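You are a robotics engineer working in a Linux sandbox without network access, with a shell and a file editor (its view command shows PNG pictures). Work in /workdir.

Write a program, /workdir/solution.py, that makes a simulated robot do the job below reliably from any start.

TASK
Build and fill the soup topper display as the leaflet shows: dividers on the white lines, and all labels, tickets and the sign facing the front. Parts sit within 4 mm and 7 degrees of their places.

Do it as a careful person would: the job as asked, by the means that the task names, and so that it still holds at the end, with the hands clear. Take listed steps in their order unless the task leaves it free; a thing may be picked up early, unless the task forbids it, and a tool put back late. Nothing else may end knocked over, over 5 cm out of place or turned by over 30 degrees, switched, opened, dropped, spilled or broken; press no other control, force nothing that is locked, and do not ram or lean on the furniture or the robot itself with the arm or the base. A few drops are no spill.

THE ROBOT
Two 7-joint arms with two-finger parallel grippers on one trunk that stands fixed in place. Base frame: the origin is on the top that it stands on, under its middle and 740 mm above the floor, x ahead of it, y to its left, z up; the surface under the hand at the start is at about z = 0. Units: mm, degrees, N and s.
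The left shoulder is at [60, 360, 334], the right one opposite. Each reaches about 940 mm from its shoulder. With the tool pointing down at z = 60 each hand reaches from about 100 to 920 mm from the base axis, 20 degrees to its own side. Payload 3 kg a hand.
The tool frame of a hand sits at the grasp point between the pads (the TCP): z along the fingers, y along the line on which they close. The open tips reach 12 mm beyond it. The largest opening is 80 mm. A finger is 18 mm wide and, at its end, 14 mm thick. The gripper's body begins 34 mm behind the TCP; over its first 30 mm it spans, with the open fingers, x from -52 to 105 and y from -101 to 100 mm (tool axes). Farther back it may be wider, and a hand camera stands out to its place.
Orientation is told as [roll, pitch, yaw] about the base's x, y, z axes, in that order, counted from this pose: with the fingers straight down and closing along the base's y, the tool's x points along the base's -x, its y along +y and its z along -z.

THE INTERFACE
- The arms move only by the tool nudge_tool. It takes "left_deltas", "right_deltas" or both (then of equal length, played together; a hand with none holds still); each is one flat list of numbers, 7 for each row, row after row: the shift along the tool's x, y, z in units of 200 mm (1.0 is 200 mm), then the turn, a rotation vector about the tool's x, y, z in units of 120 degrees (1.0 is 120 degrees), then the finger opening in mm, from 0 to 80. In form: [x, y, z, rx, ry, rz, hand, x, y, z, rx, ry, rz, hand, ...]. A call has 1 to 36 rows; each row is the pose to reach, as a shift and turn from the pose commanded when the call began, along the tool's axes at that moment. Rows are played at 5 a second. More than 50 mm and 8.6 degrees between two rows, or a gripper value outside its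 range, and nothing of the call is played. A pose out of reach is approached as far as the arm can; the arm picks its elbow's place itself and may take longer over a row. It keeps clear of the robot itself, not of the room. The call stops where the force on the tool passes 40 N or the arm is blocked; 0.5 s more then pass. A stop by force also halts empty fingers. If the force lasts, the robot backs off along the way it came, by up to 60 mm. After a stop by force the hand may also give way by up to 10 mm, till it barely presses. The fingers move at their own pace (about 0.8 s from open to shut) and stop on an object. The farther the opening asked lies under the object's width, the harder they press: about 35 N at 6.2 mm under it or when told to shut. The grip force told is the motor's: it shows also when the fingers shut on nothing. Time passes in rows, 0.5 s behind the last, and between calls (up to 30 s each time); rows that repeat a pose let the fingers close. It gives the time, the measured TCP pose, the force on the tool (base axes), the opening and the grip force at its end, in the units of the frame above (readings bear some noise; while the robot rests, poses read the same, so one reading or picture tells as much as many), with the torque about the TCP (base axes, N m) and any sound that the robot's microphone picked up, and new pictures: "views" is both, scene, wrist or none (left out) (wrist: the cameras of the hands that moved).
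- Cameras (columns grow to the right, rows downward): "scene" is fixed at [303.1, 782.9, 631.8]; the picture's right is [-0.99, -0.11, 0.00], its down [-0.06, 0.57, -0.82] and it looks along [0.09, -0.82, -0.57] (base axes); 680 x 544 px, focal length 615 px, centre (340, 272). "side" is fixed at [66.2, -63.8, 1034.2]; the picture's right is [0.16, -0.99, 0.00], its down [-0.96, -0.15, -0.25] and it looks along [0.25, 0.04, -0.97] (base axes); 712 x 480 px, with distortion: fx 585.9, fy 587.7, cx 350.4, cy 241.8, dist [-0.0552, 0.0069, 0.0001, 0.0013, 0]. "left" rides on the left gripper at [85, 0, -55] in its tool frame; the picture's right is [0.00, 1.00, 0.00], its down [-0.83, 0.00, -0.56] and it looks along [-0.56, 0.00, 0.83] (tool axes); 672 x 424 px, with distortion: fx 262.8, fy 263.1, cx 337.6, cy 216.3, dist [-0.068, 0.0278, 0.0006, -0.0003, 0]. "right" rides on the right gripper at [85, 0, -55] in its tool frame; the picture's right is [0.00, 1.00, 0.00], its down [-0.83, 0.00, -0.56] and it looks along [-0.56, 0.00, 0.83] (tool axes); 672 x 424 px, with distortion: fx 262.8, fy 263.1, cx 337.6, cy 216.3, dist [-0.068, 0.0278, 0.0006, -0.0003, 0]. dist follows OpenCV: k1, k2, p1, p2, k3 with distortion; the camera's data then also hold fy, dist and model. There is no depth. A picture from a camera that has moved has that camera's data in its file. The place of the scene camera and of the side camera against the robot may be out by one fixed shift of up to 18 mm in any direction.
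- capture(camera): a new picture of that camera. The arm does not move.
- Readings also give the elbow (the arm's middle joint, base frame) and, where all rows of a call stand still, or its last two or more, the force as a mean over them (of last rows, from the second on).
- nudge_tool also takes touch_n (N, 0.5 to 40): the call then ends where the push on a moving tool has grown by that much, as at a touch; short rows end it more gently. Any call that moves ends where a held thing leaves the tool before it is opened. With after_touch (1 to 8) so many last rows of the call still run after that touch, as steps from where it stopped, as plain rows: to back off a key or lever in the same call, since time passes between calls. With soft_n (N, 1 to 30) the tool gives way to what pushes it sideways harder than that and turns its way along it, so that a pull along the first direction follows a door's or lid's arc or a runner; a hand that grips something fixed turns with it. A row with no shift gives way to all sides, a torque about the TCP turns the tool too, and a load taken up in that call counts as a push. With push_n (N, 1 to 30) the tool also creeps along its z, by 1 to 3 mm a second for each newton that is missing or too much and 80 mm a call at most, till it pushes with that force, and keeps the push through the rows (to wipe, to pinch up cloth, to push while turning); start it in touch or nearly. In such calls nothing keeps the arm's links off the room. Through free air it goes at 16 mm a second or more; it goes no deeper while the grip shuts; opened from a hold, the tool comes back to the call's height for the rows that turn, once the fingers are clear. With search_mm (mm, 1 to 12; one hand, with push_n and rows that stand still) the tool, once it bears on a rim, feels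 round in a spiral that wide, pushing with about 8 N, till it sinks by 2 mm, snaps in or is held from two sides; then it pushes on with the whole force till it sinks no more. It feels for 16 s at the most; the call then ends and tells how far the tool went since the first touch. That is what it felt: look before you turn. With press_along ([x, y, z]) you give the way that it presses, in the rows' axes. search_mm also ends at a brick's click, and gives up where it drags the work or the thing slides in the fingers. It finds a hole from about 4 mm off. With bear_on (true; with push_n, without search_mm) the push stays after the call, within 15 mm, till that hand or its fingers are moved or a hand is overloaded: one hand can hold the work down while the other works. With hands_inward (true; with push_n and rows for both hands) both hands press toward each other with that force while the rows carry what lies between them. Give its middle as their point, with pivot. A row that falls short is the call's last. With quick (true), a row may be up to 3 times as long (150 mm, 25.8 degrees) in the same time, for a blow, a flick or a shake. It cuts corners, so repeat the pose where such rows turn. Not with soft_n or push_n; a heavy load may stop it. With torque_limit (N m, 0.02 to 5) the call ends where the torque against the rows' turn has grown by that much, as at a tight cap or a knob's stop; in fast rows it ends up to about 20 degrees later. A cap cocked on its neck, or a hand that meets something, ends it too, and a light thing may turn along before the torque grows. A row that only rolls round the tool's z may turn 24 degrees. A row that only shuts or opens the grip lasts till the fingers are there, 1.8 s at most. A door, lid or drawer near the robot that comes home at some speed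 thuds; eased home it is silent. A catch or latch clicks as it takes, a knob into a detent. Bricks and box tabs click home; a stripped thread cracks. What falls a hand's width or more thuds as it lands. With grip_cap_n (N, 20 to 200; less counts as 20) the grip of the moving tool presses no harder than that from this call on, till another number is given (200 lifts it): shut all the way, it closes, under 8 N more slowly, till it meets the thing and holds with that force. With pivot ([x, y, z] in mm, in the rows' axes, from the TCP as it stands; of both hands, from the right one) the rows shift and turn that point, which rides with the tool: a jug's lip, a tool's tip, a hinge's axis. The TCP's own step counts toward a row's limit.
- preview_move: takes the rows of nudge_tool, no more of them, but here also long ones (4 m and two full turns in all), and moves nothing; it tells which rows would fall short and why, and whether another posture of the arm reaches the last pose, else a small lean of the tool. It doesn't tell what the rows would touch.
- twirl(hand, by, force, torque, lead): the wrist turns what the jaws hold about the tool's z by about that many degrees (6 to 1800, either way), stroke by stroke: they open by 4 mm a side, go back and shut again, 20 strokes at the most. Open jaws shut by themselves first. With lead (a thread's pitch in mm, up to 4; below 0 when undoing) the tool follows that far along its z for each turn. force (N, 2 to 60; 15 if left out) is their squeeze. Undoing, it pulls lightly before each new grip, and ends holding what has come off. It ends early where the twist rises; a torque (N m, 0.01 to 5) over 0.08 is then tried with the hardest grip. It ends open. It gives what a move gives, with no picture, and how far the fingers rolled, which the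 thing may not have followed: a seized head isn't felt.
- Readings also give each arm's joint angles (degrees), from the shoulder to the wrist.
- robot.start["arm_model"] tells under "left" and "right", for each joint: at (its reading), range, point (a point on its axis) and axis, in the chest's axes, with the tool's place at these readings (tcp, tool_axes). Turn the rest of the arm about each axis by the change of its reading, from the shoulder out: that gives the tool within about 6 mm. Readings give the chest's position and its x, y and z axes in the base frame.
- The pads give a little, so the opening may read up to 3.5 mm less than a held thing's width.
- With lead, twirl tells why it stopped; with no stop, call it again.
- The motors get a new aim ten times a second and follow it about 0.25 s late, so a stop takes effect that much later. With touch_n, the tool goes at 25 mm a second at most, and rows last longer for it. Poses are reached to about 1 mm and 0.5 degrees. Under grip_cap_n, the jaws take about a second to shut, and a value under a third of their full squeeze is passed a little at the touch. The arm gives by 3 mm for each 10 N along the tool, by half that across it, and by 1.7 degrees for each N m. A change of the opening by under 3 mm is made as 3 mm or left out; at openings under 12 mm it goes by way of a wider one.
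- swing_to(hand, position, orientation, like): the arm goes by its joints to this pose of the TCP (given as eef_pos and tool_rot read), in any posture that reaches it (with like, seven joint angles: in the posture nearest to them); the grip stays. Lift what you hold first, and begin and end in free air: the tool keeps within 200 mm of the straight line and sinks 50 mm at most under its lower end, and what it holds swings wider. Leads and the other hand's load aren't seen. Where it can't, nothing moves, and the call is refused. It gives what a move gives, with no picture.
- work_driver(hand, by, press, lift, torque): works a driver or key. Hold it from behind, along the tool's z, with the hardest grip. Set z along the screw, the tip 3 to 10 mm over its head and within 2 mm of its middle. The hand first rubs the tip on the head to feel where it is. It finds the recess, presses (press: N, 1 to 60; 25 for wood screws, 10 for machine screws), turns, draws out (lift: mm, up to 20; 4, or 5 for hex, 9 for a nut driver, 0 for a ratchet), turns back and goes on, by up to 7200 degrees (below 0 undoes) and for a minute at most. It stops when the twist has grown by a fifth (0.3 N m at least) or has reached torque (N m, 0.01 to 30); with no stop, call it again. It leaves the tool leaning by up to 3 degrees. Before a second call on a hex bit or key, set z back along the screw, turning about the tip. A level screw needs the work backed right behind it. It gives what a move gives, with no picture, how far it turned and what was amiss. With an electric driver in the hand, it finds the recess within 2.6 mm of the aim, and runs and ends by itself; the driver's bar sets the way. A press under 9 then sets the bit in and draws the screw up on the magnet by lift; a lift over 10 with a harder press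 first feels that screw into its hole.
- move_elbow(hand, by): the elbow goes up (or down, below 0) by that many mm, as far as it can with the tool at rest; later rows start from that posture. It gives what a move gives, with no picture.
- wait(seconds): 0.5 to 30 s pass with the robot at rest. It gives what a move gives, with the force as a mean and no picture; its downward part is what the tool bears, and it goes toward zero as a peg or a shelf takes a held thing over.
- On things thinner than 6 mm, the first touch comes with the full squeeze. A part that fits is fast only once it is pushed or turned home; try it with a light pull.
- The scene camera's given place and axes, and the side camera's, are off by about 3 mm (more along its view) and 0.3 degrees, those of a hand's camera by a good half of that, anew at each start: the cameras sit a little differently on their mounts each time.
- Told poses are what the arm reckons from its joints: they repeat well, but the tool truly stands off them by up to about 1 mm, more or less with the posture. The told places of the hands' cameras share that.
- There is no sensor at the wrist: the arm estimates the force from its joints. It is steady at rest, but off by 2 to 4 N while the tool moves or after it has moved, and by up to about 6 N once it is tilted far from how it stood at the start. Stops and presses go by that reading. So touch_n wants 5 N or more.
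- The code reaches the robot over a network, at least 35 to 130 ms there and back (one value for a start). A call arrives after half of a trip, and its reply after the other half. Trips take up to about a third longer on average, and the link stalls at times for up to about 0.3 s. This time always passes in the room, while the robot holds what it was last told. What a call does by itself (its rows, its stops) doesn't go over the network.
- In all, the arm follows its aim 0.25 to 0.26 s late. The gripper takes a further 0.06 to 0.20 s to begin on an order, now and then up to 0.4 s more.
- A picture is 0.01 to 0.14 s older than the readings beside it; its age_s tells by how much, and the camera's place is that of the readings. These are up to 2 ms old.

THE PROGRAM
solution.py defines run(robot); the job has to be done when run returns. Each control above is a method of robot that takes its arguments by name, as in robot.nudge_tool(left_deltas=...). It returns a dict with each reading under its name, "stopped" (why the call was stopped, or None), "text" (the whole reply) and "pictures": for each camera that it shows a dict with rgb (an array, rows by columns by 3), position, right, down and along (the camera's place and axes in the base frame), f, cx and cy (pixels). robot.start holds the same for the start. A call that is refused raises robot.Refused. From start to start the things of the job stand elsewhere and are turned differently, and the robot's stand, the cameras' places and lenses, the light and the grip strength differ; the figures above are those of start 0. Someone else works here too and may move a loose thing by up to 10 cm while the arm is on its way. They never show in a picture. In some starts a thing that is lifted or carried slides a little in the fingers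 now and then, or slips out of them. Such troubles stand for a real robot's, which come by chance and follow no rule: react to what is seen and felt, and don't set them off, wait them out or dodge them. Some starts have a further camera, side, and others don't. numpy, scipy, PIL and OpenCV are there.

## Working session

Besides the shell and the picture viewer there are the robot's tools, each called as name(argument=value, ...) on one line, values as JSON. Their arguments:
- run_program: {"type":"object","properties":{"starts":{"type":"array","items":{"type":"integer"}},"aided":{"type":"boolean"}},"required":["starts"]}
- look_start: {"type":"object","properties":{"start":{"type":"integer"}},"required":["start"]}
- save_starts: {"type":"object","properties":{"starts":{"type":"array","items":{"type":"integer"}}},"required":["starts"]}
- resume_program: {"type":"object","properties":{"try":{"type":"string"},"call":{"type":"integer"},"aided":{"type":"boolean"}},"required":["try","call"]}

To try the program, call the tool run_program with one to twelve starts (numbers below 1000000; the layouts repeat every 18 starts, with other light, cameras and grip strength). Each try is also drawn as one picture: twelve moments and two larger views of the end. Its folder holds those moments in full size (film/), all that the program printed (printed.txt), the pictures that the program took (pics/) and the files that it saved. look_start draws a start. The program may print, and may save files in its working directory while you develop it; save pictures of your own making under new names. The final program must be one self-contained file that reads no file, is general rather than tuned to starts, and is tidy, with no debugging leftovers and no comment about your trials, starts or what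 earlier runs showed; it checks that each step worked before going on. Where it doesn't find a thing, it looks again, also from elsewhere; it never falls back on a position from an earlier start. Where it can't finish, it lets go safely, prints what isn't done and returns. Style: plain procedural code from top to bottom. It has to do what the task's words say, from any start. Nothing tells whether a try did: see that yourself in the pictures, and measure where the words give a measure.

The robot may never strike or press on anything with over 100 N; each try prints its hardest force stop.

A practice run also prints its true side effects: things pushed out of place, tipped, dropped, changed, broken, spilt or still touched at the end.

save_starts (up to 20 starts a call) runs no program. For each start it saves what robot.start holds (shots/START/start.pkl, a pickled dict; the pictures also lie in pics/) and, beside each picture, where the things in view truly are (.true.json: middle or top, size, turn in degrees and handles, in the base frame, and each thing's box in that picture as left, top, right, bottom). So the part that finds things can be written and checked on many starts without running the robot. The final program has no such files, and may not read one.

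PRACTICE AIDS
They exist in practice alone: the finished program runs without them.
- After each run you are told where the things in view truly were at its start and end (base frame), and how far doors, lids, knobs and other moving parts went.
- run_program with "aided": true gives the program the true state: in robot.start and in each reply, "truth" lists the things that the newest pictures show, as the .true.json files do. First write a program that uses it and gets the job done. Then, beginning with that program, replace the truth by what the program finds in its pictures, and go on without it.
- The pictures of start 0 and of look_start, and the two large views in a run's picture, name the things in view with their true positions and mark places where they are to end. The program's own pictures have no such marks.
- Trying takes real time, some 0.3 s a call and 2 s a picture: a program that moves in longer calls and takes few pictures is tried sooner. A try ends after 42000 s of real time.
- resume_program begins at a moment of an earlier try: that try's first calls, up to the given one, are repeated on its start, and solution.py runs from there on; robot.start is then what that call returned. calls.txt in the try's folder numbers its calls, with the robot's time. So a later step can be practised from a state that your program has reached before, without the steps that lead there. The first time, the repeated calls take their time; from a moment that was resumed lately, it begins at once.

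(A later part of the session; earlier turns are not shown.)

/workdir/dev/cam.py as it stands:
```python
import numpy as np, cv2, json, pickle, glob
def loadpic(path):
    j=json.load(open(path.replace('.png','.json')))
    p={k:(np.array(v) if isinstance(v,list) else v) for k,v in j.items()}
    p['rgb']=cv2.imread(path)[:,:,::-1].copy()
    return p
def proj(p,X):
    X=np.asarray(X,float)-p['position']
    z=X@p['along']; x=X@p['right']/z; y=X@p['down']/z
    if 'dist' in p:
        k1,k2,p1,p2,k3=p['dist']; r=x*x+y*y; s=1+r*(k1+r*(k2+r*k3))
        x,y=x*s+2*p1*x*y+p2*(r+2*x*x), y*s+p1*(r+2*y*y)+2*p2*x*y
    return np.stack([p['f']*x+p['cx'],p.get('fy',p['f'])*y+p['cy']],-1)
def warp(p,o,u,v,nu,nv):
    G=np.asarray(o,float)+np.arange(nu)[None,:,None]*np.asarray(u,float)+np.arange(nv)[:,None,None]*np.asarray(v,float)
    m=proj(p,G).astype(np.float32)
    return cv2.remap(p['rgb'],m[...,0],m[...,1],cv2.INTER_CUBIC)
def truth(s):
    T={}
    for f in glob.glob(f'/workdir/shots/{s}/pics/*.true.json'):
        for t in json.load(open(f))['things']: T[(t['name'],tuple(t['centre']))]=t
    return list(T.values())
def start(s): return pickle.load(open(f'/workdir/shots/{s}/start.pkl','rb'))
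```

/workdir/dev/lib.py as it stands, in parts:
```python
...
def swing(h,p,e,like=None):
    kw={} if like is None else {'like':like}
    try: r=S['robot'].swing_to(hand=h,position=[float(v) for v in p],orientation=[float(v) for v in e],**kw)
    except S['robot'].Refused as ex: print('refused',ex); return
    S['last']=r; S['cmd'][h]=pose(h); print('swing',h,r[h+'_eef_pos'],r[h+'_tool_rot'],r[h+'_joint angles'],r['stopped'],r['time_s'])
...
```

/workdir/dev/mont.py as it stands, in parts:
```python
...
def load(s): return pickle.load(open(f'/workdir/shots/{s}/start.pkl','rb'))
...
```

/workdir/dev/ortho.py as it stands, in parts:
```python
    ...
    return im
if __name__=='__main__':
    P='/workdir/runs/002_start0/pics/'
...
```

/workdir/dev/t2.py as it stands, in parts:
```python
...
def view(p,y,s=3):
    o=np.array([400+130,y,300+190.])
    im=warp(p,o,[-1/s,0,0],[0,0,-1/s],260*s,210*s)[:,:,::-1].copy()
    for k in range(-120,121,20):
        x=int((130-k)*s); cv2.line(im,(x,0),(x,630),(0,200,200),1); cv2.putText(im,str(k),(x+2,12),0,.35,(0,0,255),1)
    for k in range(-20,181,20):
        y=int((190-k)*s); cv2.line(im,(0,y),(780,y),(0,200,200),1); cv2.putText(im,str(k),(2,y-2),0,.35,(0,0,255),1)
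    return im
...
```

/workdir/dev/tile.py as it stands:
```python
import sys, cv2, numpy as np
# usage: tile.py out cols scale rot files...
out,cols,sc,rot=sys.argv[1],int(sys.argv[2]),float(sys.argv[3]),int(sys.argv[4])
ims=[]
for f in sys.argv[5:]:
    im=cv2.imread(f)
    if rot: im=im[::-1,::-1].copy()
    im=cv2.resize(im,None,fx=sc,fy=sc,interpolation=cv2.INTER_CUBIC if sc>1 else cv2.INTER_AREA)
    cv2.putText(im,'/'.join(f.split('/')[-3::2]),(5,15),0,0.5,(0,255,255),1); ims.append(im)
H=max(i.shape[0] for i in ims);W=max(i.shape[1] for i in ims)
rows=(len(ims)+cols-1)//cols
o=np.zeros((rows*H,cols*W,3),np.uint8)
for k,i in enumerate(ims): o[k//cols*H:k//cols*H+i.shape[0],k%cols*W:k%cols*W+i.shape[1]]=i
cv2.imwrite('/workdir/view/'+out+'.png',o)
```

```bash
cd /workdir; head -12 runs/006_start3/printed.txt | cut -c1-210; echo; head -10 runs/006_start12/printed.txt | cut -c1-210; ls runs/006_start3/film; python3 dev/tile.py a 3 0.9 0 $(ls runs/006_start3/film/*.png | head -6)
```

```text
   rel divider [ -1.   -0.2 -14.7] -97.0 0 w 18.4 0.0 None 16.1
   rel divider [ -0.8   0.4 -15.6] -97.0 0 w 3.2 32.2 None 17.7
   rel divider [ -1.6   0.3 -16. ] -97.0 0 w 3.2 32.0 None 18.9
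   rel divider [ -1.    0.3 -15.8] -90.0 0 w 3.2 32.1 None 21.3
   rel divider [ -0.7   0.6 -16. ] -90.0 0 w 3.2 32.0 None 22.3
right [418. -28.  45.] err [ 0.7 -0.3  1.6] [-0.2 -0.1 -0.3] F [-1.0, -0.3, 1.7] w 3.2 31.8 stopped in row 15 (right hand): the force on the tool changed by as much as was asked; the commanded pose now lies on 
   rel divider [ -0.7   0.3 -15.6] -90.0 0 w 3.2 31.8 stopped in row 15 (right hand): the force on the tool changed by as much as was asked; the commanded pose now lies on the row's line, as far along as the to
   rel divider [   0.7   -0.5 -158.9] -90.0 1 w 16.2 0.1 None 29.7
   rel divider [  7.5 -12.8 -31.1] -92.0 2 w 16.6 0.6 stopped in row 6 (right hand): the force on the tool passed its limit at 70 N (the readings are from after the stop); the commanded pose is now the measured
   rel divider [  8.2 -13.8 -31.1] -92.0 1 w 0.0 0.9 stopped in row 4 (right hand): the force on the tool passed its limit at 44 N (the readings are from after the stop); the commanded pose is now the measured 
   rel divider [  8.3 -10.  -74.3] -92.0 0 w 0.0 0.1 None 36.7
   rel divider [  0.8 -58.4 -67.3] -90.0 1 w 0.0 0.0 None 39.1

   rel divider [  0.    0.  -14.6] -103.0 0 w 17.7 0.0 None 16.1
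   rel divider [  0.1   0.  -14.5] -103.0 0 w 3.4 36.9 None 17.8
   rel divider [  0.6   0.2 -14.4] -103.0 0 w 3.4 37.4 None 19.0
   rel divider [ -0.1   0.2 -14.6] -90.0 0 w 3.4 36.6 None 21.4
   rel divider [  0.6   0.5 -14.3] -90.0 0 w 3.4 37.3 None 22.4
right [418. -28.  45.] err [-0.2  0.   5.1] [ 0.2 -0.1  0. ] F [-0.9, -1.4, 0.7] w 3.1 36.9 stopped in row 13 (right hand): the force on the tool changed by as much as was asked; the commanded pose now lies on 
   rel divider [  0.2   0.  -19.1] -90.0 0 w 3.1 36.9 stopped in row 13 (right hand): the force on the tool changed by as much as was asked; the commanded pose now lies on the row's line, as far along as the to
   rel divider [   0.6   -0.8 -158.9] -90.0 1 w 16.0 0.1 None 29.0
   rel divider [ -0.3  -0.4 -13.9] -103.0 0 w 19.0 0.0 None 33.3
   rel divider [ -0.3  -0.5 -13.8] -103.0 0 w 3.4 37.0 None 35.1
00_0s.png
01_11s.png
02_26s.png
03_39s.png
04_52s.png
05_63s.png
06_80s.png
07_94s.png
08_109s.png
09_124s.png
10_139s.png
11_152s.png
```

View /workdir/view/a.png

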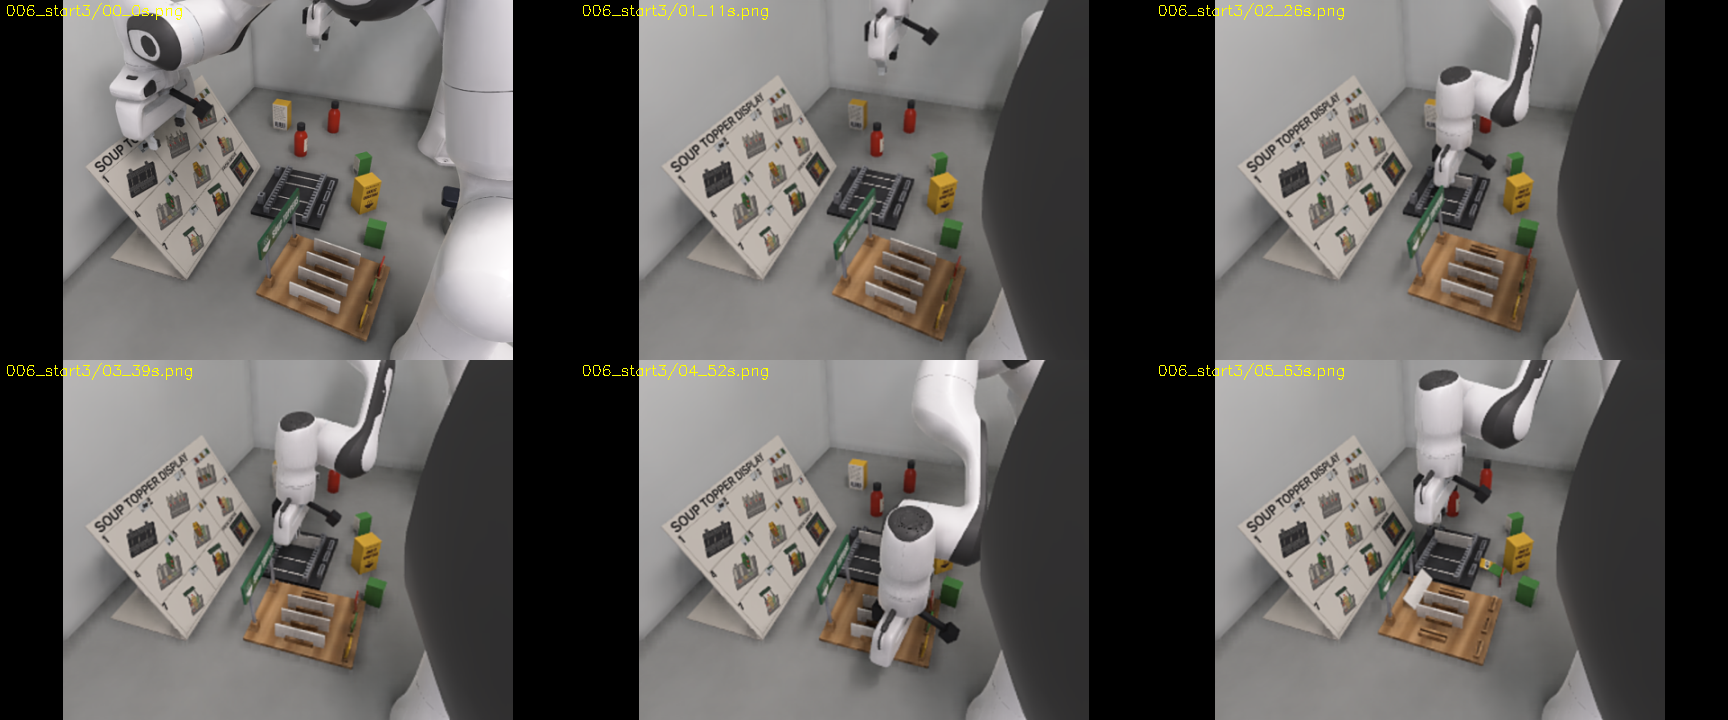

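```bash
cd /workdir
cd dev; python3 - <<'E'
from cam import *
S=pickle.load(open('/workdir/runs/006_start1/shots.pkl','rb'))
print([s['tag'] for s in S])
ims=[S[i]['rgb'][::-1,::-1,::-1] for i in (1,4,8,9,10,11)]
cv2.imwrite('/workdir/view/a.png',np.vstack([np.hstack(ims[:3]),np.hstack(ims[3:])]))
E
```

```text
['', 'held', 'over', 'held', 'over', 'held', 'over', '', 'chili', 'chili', 'crouton', 'crouton']
```

View /workdir/view/a.png

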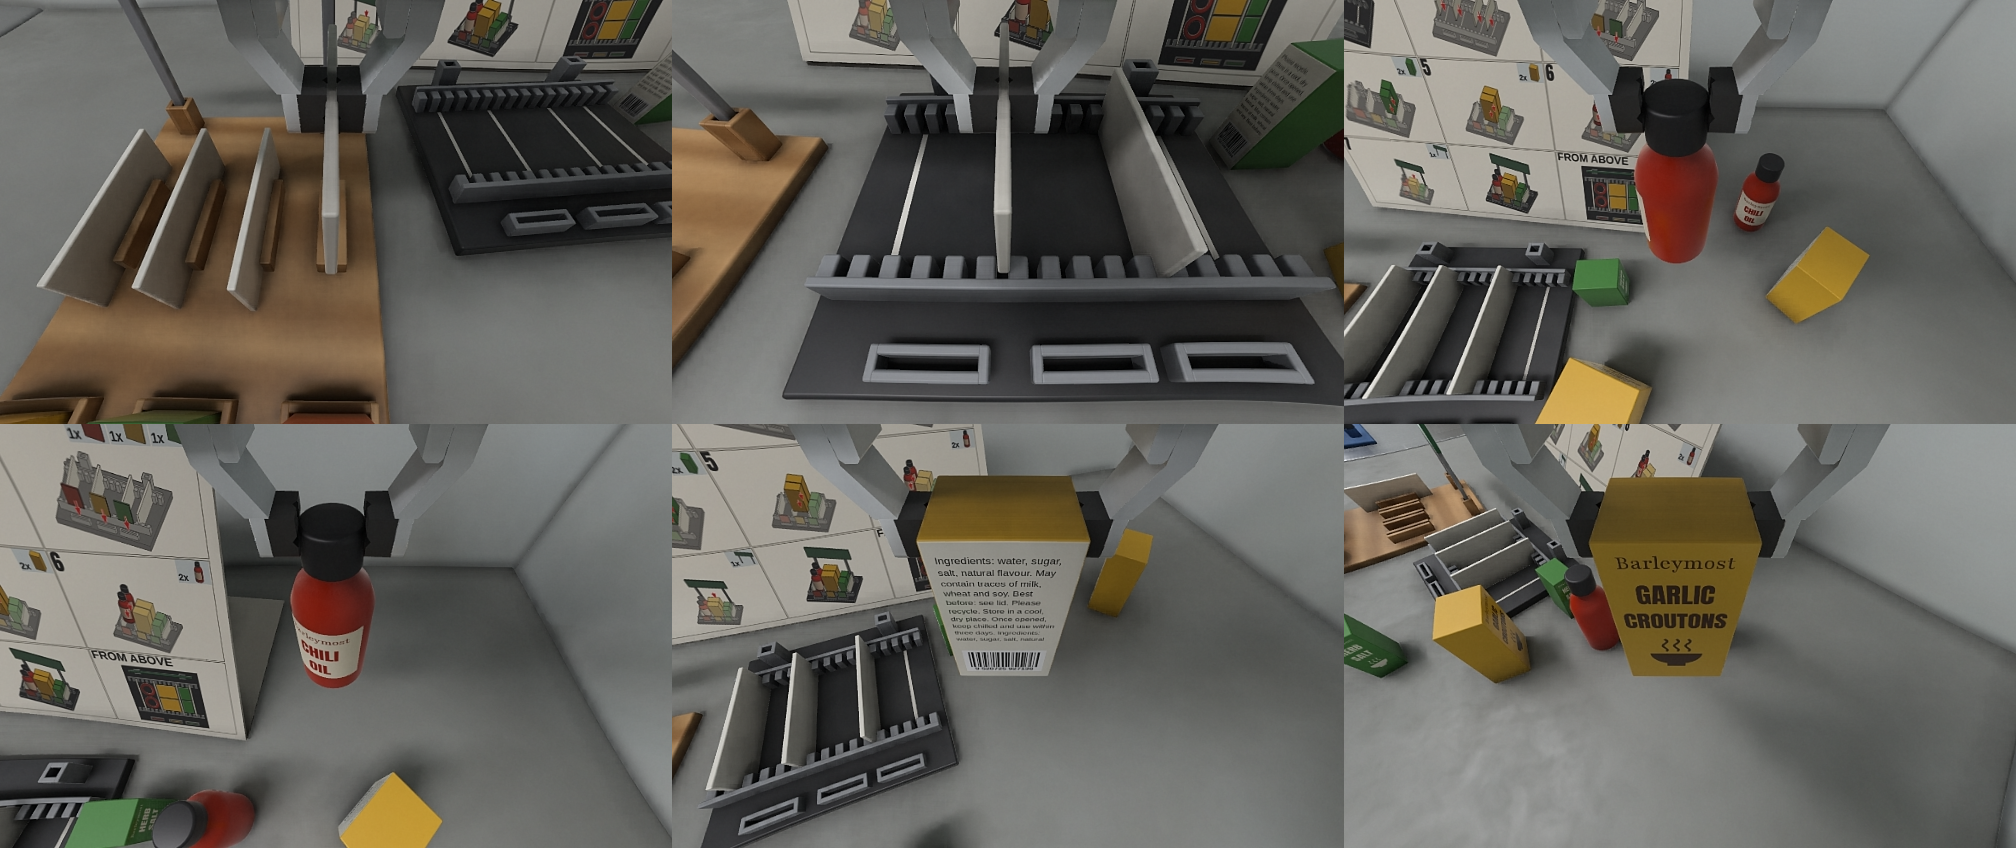

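```bash
cd /workdir/dev; cat > p1_geom.py <<'E'
# ---------------------------------------------------------------- geometry

def frame(position=(0, 0, 0), angles=(0, 0, 0)):
    """4x4 pose from a position and roll, pitch, yaw."""
    pose = np.eye(4)
    pose[:3, :3] = Rotation.from_euler("xyz", angles, degrees=True).as_matrix()
    pose[:3, 3] = position
    return pose


def apply(pose, points):
    return np.asarray(points, float) @ pose[:3, :3].T + pose[:3, 3]


def nudged(pose, step):
    """The pose shifted by step[:3] and turned about its origin by step[3:], in the outer axes."""
    new = np.eye(4)
    new[:3, :3] = cv2.Rodrigues(np.radians(np.asarray(step[3:], float)))[0] @ pose[:3, :3]
    new[:3, 3] = pose[:3, 3] + step[:3]
    return new


def gap(a, b):
    """Distance and angle between two poses."""
    turn = Rotation.from_matrix(a[:3, :3].T @ b[:3, :3]).magnitude()
    return float(np.linalg.norm(a[:3, 3] - b[:3, 3])), float(np.degrees(turn))


def heading(pose):
    return float(np.degrees(np.arctan2(pose[1, 0], pose[0, 0])))


def wrap(angle):
    return (angle + 180.0) % 360.0 - 180.0


def unit(vectors):
    return vectors / np.maximum(np.linalg.norm(vectors, axis=-1, keepdims=True), 1e-9)


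def loft(rings, lit, sign=1, step=4.0):
    """A convex solid through stacked rings of corners, with sample points on its edges and faces.

    lit(centre, normal) tells whether a face shows the thing's own colour; sign is -1 where that
    colour is darker than what lies around it."""
    rings = np.asarray(rings, float)
    count = rings.shape[1]
    corners = rings.reshape(-1, 3)
    faces = [list(range(count))[::-1], list(range(len(corners) - count, len(corners)))]
    for k in range(0, len(corners) - count, count):
        faces += [[k + i, k + (i + 1) % count, k + count + (i + 1) % count, k + count + i] for i in range(count)]
    centres = np.array([corners[f].mean(0) for f in faces])
    normals = unit(np.array([np.cross(corners[f], corners[np.roll(f, -1)]).sum(0) for f in faces]))
    shown = [bool(lit(c, n)) for c, n in zip(centres, normals)]
    owner = {(f[i - 1], f[i]): k for k, f in enumerate(faces) for i in range(len(f))}
    edges, spots = [], []
    for (i, j), a in owner.items():
        b = owner[(j, i)]
        if i < j and (shown[a] or shown[b]):
            run_ = corners[j] - corners[i]
            n = max(1, int(np.linalg.norm(run_) / step + 0.41))
            edges += [[*(corners[i] + run_ * (k + 0.5) / n), *unit(run_), *normals[a], *normals[b],
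                       shown[a], shown[b], sign] for k in range(n)]
    for f, centre, normal, show in zip(faces, centres, normals, shown):
        quads = [corners[f]] if len(f) == 4 else [
            np.array([centre, centre, corners[f[i - 1]], corners[f[i]]]) for i in range(len(f))]
        for a, b, c, d in quads:
            area = np.linalg.norm(np.cross(c - a, d - b)) / 2
            nu, nv = [max(1, int(np.linalg.norm(side) / (2 * step) + 0.7)) for side in (c - d, d - a)]
            for u in (np.arange(nu) + 0.5) / nu:
                for v in (np.arange(nv) + 0.5) / nv:
                    point = (a + (b - a) * u) * (1 - v) + (d + (c - d) * u) * v
                    spots.append([*point, *normal, area / (nu * nv), show])
    return {"planes": np.c_[normals, (normals * centres).sum(1)], "corners": corners,
            "edges": np.array(edges).reshape(-1, 15), "spots": np.array(spots)}


def every_face(centre, normal):
    return True


def top_face(centre, normal):
    return normal[2] > 0.9


def no_face(centre, normal):
    return False


def box(xs, ys, zs, lit=no_face, sign=1, step=4.0):
    (x0, x1), (y0, y1) = sorted(xs), sorted(ys)
    return loft([[(x0, y0, z), (x1, y0, z), (x1, y1, z), (x0, y1, z)] for z in zs], lit, sign, step)


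def lathe(profile, lit=no_face, sides=24):
    turn = np.arange(sides) * 2 * np.pi / sides
    return loft([np.c_[r * np.cos(turn), r * np.sin(turn), np.full(sides, z)] for r, z in profile], lit)


def span(middle, width):
    return middle - width / 2, middle + width / 2
E
cat > p3_see.py <<'E'
def project(view, points, camera=None):
    """Pixels of points given in the base frame; points behind the camera land far outside."""
    camera = view["camera"] if camera is None else camera
    local = (points - camera[:3, 3]) @ camera[:3, :3]
    depth = np.maximum(local[..., 2], 1e-3)
    x, y = np.clip(local[..., 0] / depth, -3, 3), np.clip(local[..., 1] / depth, -3, 3)
    k1, k2, p1, p2, k3 = view["dist"]
    r = x * x + y * y
    s = 1 + r * (k1 + r * (k2 + r * k3))
    x, y = x * s + 2 * p1 * x * y + p2 * (r + 2 * x * x), y * s + p1 * (r + 2 * y * y) + 2 * p2 * x * y
    return np.stack([view["fx"] * x + view["cx"], view["fy"] * y + view["cy"]], -1)


def hidden(eye, points, solids, pose, grow):
    """Which points lie behind one of the solids, as seen from the eye."""
    back = np.linalg.inv(pose)
    eye, rays = apply(back, eye), (points - eye) @ pose[:3, :3]
    covered = np.zeros(len(points), bool)
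    for solid in solids:
        normals = solid["planes"][:, :3]
        room = solid["planes"][:, 3] + grow - normals @ eye
        rate = rays @ normals.T
        rate[np.abs(rate) < 1e-9] = 1e-9
        reach = room / rate
        enter = np.where(rate < 0, reach, 0).max(1)
        leave = np.where(rate > 0, reach, 1).min(1)
        covered |= enter < np.minimum(leave, 1)
    return covered
E
cat > dims.py <<'E'
import numpy as np, cv2, pickle, sys
from scipy.spatial.transform import Rotation
from scipy.optimize import least_squares
from scipy.ndimage import gaussian_filter1d
exec(open('/workdir/dev/p1_geom.py').read()); exec(open('/workdir/dev/p3_see.py').read())
def mkview(p):
    c=np.eye(4); c[:3,:3]=Rotation.from_matrix(np.c_[p['right'],p['down'],p['along']]).as_matrix(); c[:3,3]=p['position']
    rgb=p['rgb'].astype(np.float32); g=np.median(rgb.reshape(-1,3),0); rgb=rgb/g
    t=np.eye(4); t[:3,:3]=p['R']; t[:3,3]=p['tcp']
    return dict(told=c,camera=c,rgb=rgb,raw=p['rgb'],fx=p['f'],fy=p['fy'],cx=p['cx'],cy=p['cy'],dist=p['dist'],tool=t,grip=p['grip'])
def fingers(w): return [box((-11,11),(s*(w/2-1),s*(w/2+15)),(-9,13)) for s in (1,-1)]+[box((-12,12),(s*(w/2+6),s*(w/2+27)),(-40,-4)) for s in (1,-1)]
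def measure(v,solids,E,pose,ch,reach,occ=()):
    P=apply(pose,E[:,:3]); R=pose[:3,:3]; eye=v['camera'][:3,3]; to=unit(eye-P)
    a=((E[:,6:9]@R.T*to).sum(1)>0.03)&(E[:,12]>0); b=((E[:,9:12]@R.T*to).sum(1)>0.03)&(E[:,13]>0)
    px=project(v,P); ok=(a^b)&(px>8).all(1)&(px<[664,416]).all(1)
    ok&=~hidden(eye,P,solids,pose,-0.5)&~hidden(eye,P,fingers(v['grip']),v['tool'],2)
    for s,q in occ: ok&=~hidden(eye,P,s,q,1.5)
    i=np.where(ok)[0]; T=E[i,3:6]@R.T; t=unit(project(v,P[i]+T*.1)-px[i])
    n=np.c_[-t[:,1],t[:,0]]*(np.where(a[i],1,-1)*E[i,14])[:,None]
    s=np.arange(-reach-2,reach+2.01,.5); im=(v['rgb']@np.float32(ch))
    prof=0
    for k in (-1,0,1):
        m=(px[i][:,None]+n[:,None]*s[None,:,None]+k*t[:,None]).astype(np.float32); prof=prof+cv2.remap(im,m[...,0],m[...,1],cv2.INTER_CUBIC)/3
    g=-gaussian_filter1d(prof,1.2,axis=1,order=1)*2
    sc=(g*np.exp(-.5*(s/reach)**2))[:,4:-4]; k=sc.argmax(1)+4; r=np.arange(len(i))
    g0,g1,g2=g[r,k-1],g[r,k],g[r,k+1]; good=(g1>0.03)&(g1>=g0)&(g1>=g2)
    off=s[k]+.25*(g0-g2)/np.minimum(g0-2*g1+g2,-1e-6)
    return i[good],(px[i]+n*off[:,None])[good],n[good],np.minimum(g1[good]/.12,1)
def draw(v,P,q,z=2):
    im=cv2.resize(np.clip(v['rgb'][...,::-1]*120,0,255).astype(np.uint8),None,fx=z,fy=z,interpolation=cv2.INTER_CUBIC)
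    for a in project(v,P): cv2.circle(im,tuple(np.int32(((a+.5)*z-.5)*16)),16,(0,255,0),-1,cv2.LINE_AA,4)
    return im[::-1,::-1]
def solve(views,build,D,pose,ch,mount,free_mount,occ=(),reaches=(5,3,2,2,1.5,1.5),pp=0.0):
    keys=list(D); x=np.zeros(10+len(keys)+2)
    for it,reach in enumerate(reaches):
        solids=build(D); E=np.vstack([s['edges'] for s in solids])
        Bs=np.array([(np.vstack([s['edges'] for s in build({**D,k:D[k]+1e-4})])[:,:3]-E[:,:3])/1e-4 for k in keys])
        for v in views: v['camera']=v['told']@mount
        M=[measure(v,solids,E,pose,ch,reach,occ) for v in views]
        nv=len(views)
        def res(x):
            m=nudged(mount,x[:6]); q=nudged(pose,np.r_[x[6:9],0,0,x[9]]); P=apply(q,E[:,:3]+np.tensordot(x[12:12+len(keys)],Bs,1)); y=x[12+len(keys):].reshape(nv,3)
            r=[((project(v,P[i]+y[k],v['told']@m)+x[10:12]-t)*n).sum(1)*w for k,(v,(i,t,n,w)) in enumerate(zip(views,M))]
            return np.concatenate(r+[x[:6]*(.02 if free_mount else 50),x[6:10]*.01,x[10:12]*(50 if pp==0 else .01),x[12:12+len(keys)]*(.3 if it else 20),y.ravel()*1.5])
        sol=least_squares(res,np.zeros(12+len(keys)+3*nv),loss='soft_l1',f_scale=.25,max_nfev=12); x=sol.x
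        mount=nudged(mount,x[:6]); pose=nudged(pose,np.r_[x[6:9],0,0,x[9]]); D={k:D[k]+x[12+j] for j,k in enumerate(keys)}
        for v in views: v['cx']+=x[10]; v['cy']+=x[11]
    print('n',len(sol.fun),'med',np.median(np.abs(sol.fun)).round(3),'mount',mount[:3,3].round(2),Rotation.from_matrix(mount[:3,:3]).as_rotvec(degrees=True).round(2),'pose',pose[:3,3].round(2),round(heading(pose),2),'pp',views[0]['cx'],views[0]['cy'])
    print({k:round(float(v),2) for k,v in D.items()}); print('view offs',x[12+len(keys):].reshape(nv,3).round(1).tolist())
    for v in views: v['camera']=v['told']@mount
    return D,pose,mount,[draw(v,apply(pose,E[m[0],:3]),m[1]) for v,m in zip(views,M)]
def base(D):
    S=[box((-90,90),(-100,100),(0,12),every_face,-1)]
    S+=[box((-40,40),span(y,D['lw']),(11.9,12),top_face) for y in (72,24,-36,-72)]
    for s in (1,-1):
        S.append(box((s*D['w0'],s*D['w1']),(-D['wy'],D['wy']),(12,D['wz']),top_face))
        S+=[box((s*D['t0'],s*D['t1']),span(y,D['tw']),(12,D['tz']),top_face) for y in range(-90,91,12)]
        S.append(box(span(D['sx'],D['so']),span(s*D['sy'],D['soy']),(12,D['sz']),top_face,step=3))
        S.append(box(span(D['sx'],D['si']),span(s*D['sy'],D['siy']),(D['sz']-.1,D['sz']),top_face,-1,step=3))
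    for y in (48,-6,-54):
        S.append(box(span(D['hx'],D['ho']),span(y,D['hoy']),(12,D['hz']),top_face))
        S.append(box(span(D['hx'],D['hi']),span(y,D['hiy']),(D['hz']-.1,D['hz']),top_face,-1))
    return S
if __name__=='__main__':
    S=pickle.load(open('/workdir/runs/004_start14/shots.pkl','rb'))
    V=[mkview(p) for p in S if p['tag']=='base']
    D=dict(lw=3,w0=53,w1=57,wy=97,wz=29,t0=43,t1=53,tw=6.8,tz=26,sx=75,sy=62,so=15,soy=15,si=8,siy=8,sz=40,hx=-76,ho=10.5,hoy=39.5,hi=4.5,hiy=33.5,hz=24)
    D,pose,mount,ims=solve(V,base,D,frame((368,58,0)),[.33,.33,.33],np.eye(4),True,pp=1)
    pickle.dump((mount,V[0]['cx'],V[0]['cy']),open('/workdir/dev/m14.pkl','wb'))
    cv2.imwrite('/workdir/view/a.png',np.hstack([ims[2][150:,250:1100],ims[6][150:,250:1100]]))
E
time python3 dims.py
```

```text
n 8064 med 0.146 mount [ 1.21  0.61 -3.94] [0.12 0.01 0.26] pose [368.33  58.23  -0.83] -0.22 pp 337.0757152435987 215.45648623188
{'lw': 3.42, 'w0': 53.31, 'w1': 57.0, 'wy': 93.87, 'wz': 30.5, 't0': 43.12, 't1': 57.55, 'tw': 6.96, 'tz': 27.57, 'sx': 75.07, 'sy': 60.12, 'so': 14.84, 'soy': 16.73, 'si': 7.14, 'siy': 9.16, 'sz': 40.58, 'hx': -79.08, 'ho': 10.89, 'hoy': 39.71, 'hi': 4.27, 'hiy': 33.02, 'hz': 23.36}
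view offs [[-0.2, -0.1, 0.2], [-0.0, 0.0, 0.1], [-0.0, -0.0, -0.2], [0.0, 0.0, -0.1], [-0.0, -0.0, -0.0], [-0.1, 0.1, 0.0], [0.0, -0.0, -0.0], [0.1, -0.2, -0.1], [-0.0, 0.1, 0.1], [0.1, -0.0, 0.1]]
real	0m13.160s
user	0m18.909s
sys	0m0.184s
```

View /workdir/view/a.png

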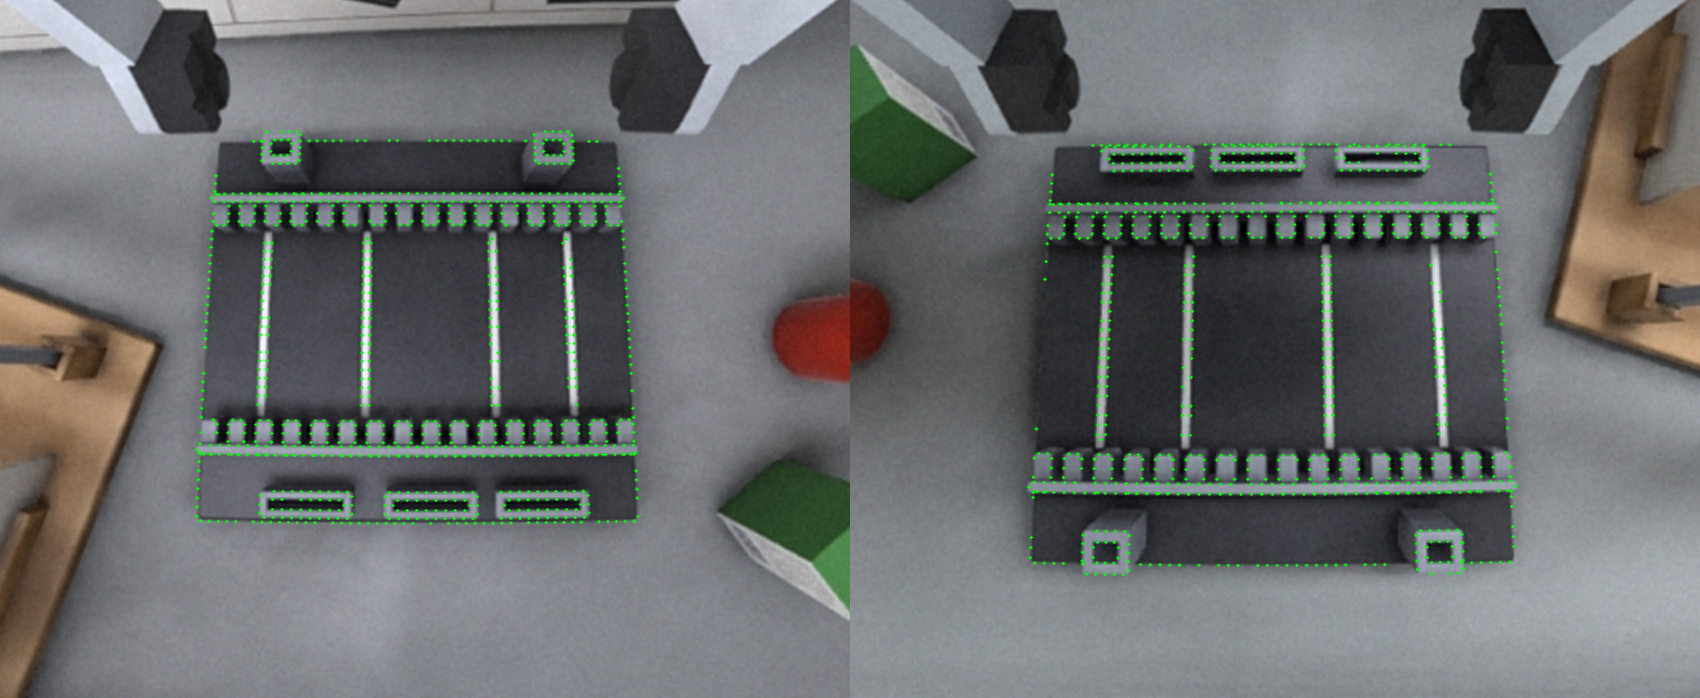

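```bash
cd /workdir && ls -la . dev runs && cat dev/p1_geom.py dev/p3_see.py
```

```text
.:
total 40
drwxr-xr-x  8 agent agent 4096 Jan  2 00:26 .
drwxr-xr-x 22 root  root  4096 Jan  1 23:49 ..
drwxr-xr-x  3 agent agent 4096 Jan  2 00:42 dev
drwxr-xr-x  2 agent agent 4096 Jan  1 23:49 pics
drwxr-xr-x 12 agent agent 4096 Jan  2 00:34 runs
drwxr-xr-x 20 agent agent 4096 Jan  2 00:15 shots
-rw-r--r--  1 agent agent 2229 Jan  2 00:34 solution.py
drwxr-xr-x  3 agent agent 4096 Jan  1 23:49 start0
drwxr-xr-x  2 agent agent 4096 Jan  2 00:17 view

dev:
total 64
drwxr-xr-x 3 agent agent 4096 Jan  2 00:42 .
drwxr-xr-x 8 agent agent 4096 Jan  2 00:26 ..
drwxr-xr-x 2 agent agent 4096 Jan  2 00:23 __pycache__
-rw-r--r-- 1 agent agent 1103 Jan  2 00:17 cam.py
-rw-r--r-- 1 agent agent 5352 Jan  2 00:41 dims.py
-rw-r--r-- 1 agent agent  627 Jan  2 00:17 leaf.py
-rw-r--r-- 1 agent agent 2908 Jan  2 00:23 lib.py
-rw-r--r-- 1 agent agent  329 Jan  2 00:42 m14.pkl
-rw-r--r-- 1 agent agent  771 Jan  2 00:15 mont.py
-rw-r--r-- 1 agent agent 1071 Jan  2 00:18 ortho.py
-rw-r--r-- 1 agent agent 4019 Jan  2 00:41 p1_geom.py
-rw-r--r-- 1 agent agent 1325 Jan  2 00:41 p3_see.py
-rw-r--r-- 1 agent agent  914 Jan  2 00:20 t1.py
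-rw-r--r-- 1 agent agent  603 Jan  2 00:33 t2.py
-rw-r--r-- 1 agent agent  697 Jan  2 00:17 tile.py

runs:
total 48
drwxr-xr-x 12 agent agent 4096 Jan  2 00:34 .
drwxr-xr-x  8 agent agent 4096 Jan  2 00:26 ..
drwxr-xr-x  4 agent agent 4096 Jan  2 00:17 002_start0
drwxr-xr-x  4 agent agent 4096 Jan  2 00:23 003_start14
drwxr-xr-x  4 agent agent 4096 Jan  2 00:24 004_start14
drwxr-xr-x  4 agent agent 4096 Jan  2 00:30 005_start14
drwxr-xr-x  4 agent agent 4096 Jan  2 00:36 006_start1
drwxr-xr-x  4 agent agent 4096 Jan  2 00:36 006_start12
drwxr-xr-x  4 agent agent 4096 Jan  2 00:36 006_start3
drwxr-xr-x  4 agent agent 4096 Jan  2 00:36 006_start6
drwxr-xr-x  4 agent agent 4096 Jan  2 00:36 006_start7
drwxr-xr-x  4 agent agent 4096 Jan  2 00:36 006_start9
# ---------------------------------------------------------------- geometry

def frame(position=(0, 0, 0), angles=(0, 0, 0)):
    """4x4 pose from a position and roll, pitch, yaw."""
    pose = np.eye(4)
    pose[:3, :3] = Rotation.from_euler("xyz", angles, degrees=True).as_matrix()
    pose[:3, 3] = position
    return pose


def apply(pose, points):
    return np.asarray(points, float) @ pose[:3, :3].T + pose[:3, 3]


def nudged(pose, step):
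    """The pose shifted by step[:3] and turned about its origin by step[3:], in the outer axes."""
    new = np.eye(4)
    new[:3, :3] = cv2.Rodrigues(np.radians(np.asarray(step[3:], float)))[0] @ pose[:3, :3]
    new[:3, 3] = pose[:3, 3] + step[:3]
    return new


def gap(a, b):
    """Distance and angle between two poses."""
    turn = Rotation.from_matrix(a[:3, :3].T @ b[:3, :3]).magnitude()
    return float(np.linalg.norm(a[:3, 3] - b[:3, 3])), float(np.degrees(turn))


def heading(pose):
    return float(np.degrees(np.arctan2(pose[1, 0], pose[0, 0])))


def wrap(angle):
    return (angle + 180.0) % 360.0 - 180.0


def unit(vectors):
    return vectors / np.maximum(np.linalg.norm(vectors, axis=-1, keepdims=True), 1e-9)


def loft(rings, lit, sign=1, step=4.0):
    """A convex solid through stacked rings of corners, with sample points on its edges and faces.

    lit(centre, normal) tells whether a face shows the thing's own colour; sign is -1 where that
    colour is darker than what lies around it."""
    rings = np.asarray(rings, float)
    count = rings.shape[1]
    corners = rings.reshape(-1, 3)
    faces = [list(range(count))[::-1], list(range(len(corners) - count, len(corners)))]
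    for k in range(0, len(corners) - count, count):
        faces += [[k + i, k + (i + 1) % count, k + count + (i + 1) % count, k + count + i] for i in range(count)]
    centres = np.array([corners[f].mean(0) for f in faces])
    normals = unit(np.array([np.cross(corners[f], corners[np.roll(f, -1)]).sum(0) for f in faces]))
    shown = [bool(lit(c, n)) for c, n in zip(centres, normals)]
    owner = {(f[i - 1], f[i]): k for k, f in enumerate(faces) for i in range(len(f))}
    edges, spots = [], []
    for (i, j), a in owner.items():
        b = owner[(j, i)]
        if i < j and (shown[a] or shown[b]):
            run_ = corners[j] - corners[i]
            n = max(1, int(np.linalg.norm(run_) / step + 0.41))
            edges += [[*(corners[i] + run_ * (k + 0.5) / n), *unit(run_), *normals[a], *normals[b],
                       shown[a], shown[b], sign] for k in range(n)]
    for f, centre, normal, show in zip(faces, centres, normals, shown):
        quads = [corners[f]] if len(f) == 4 else [
            np.array([centre, centre, corners[f[i - 1]], corners[f[i]]]) for i in range(len(f))]
        for a, b, c, d in quads:
            area = np.linalg.norm(np.cross(c - a, d - b)) / 2
            nu, nv = [max(1, int(np.linalg.norm(side) / (2 * step) + 0.7)) for side in (c - d, d - a)]
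            for u in (np.arange(nu) + 0.5) / nu:
                for v in (np.arange(nv) + 0.5) / nv:
                    point = (a + (b - a) * u) * (1 - v) + (d + (c - d) * u) * v
                    spots.append([*point, *normal, area / (nu * nv), show])
    return {"planes": np.c_[normals, (normals * centres).sum(1)], "corners": corners,
            "edges": np.array(edges).reshape(-1, 15), "spots": np.array(spots)}


def every_face(centre, normal):
    return True


def top_face(centre, normal):
    return normal[2] > 0.9


def no_face(centre, normal):
    return False


def box(xs, ys, zs, lit=no_face, sign=1, step=4.0):
    (x0, x1), (y0, y1) = sorted(xs), sorted(ys)
    return loft([[(x0, y0, z), (x1, y0, z), (x1, y1, z), (x0, y1, z)] for z in zs], lit, sign, step)


def lathe(profile, lit=no_face, sides=24):
    turn = np.arange(sides) * 2 * np.pi / sides
    return loft([np.c_[r * np.cos(turn), r * np.sin(turn), np.full(sides, z)] for r, z in profile], lit)


def span(middle, width):
    return middle - width / 2, middle + width / 2
def project(view, points, camera=None):
    """Pixels of points given in the base frame; points behind the camera land far outside."""
    camera = view["camera"] if camera is None else camera
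    local = (points - camera[:3, 3]) @ camera[:3, :3]
    depth = np.maximum(local[..., 2], 1e-3)
    x, y = np.clip(local[..., 0] / depth, -3, 3), np.clip(local[..., 1] / depth, -3, 3)
    k1, k2, p1, p2, k3 = view["dist"]
    r = x * x + y * y
    s = 1 + r * (k1 + r * (k2 + r * k3))
    x, y = x * s + 2 * p1 * x * y + p2 * (r + 2 * x * x), y * s + p1 * (r + 2 * y * y) + 2 * p2 * x * y
    return np.stack([view["fx"] * x + view["cx"], view["fy"] * y + view["cy"]], -1)


def hidden(eye, points, solids, pose, grow):
    """Which points lie behind one of the solids, as seen from the eye."""
    back = np.linalg.inv(pose)
    eye, rays = apply(back, eye), (points - eye) @ pose[:3, :3]
    covered = np.zeros(len(points), bool)
    for solid in solids:
        normals = solid["planes"][:, :3]
        room = solid["planes"][:, 3] + grow - normals @ eye
        rate = rays @ normals.T
        rate[np.abs(rate) < 1e-9] = 1e-9
        reach = room / rate
        enter = np.where(rate < 0, reach, 0).max(1)
        leave = np.where(rate > 0, reach, 1).min(1)
        covered |= enter < np.minimum(leave, 1)
    return covered
```

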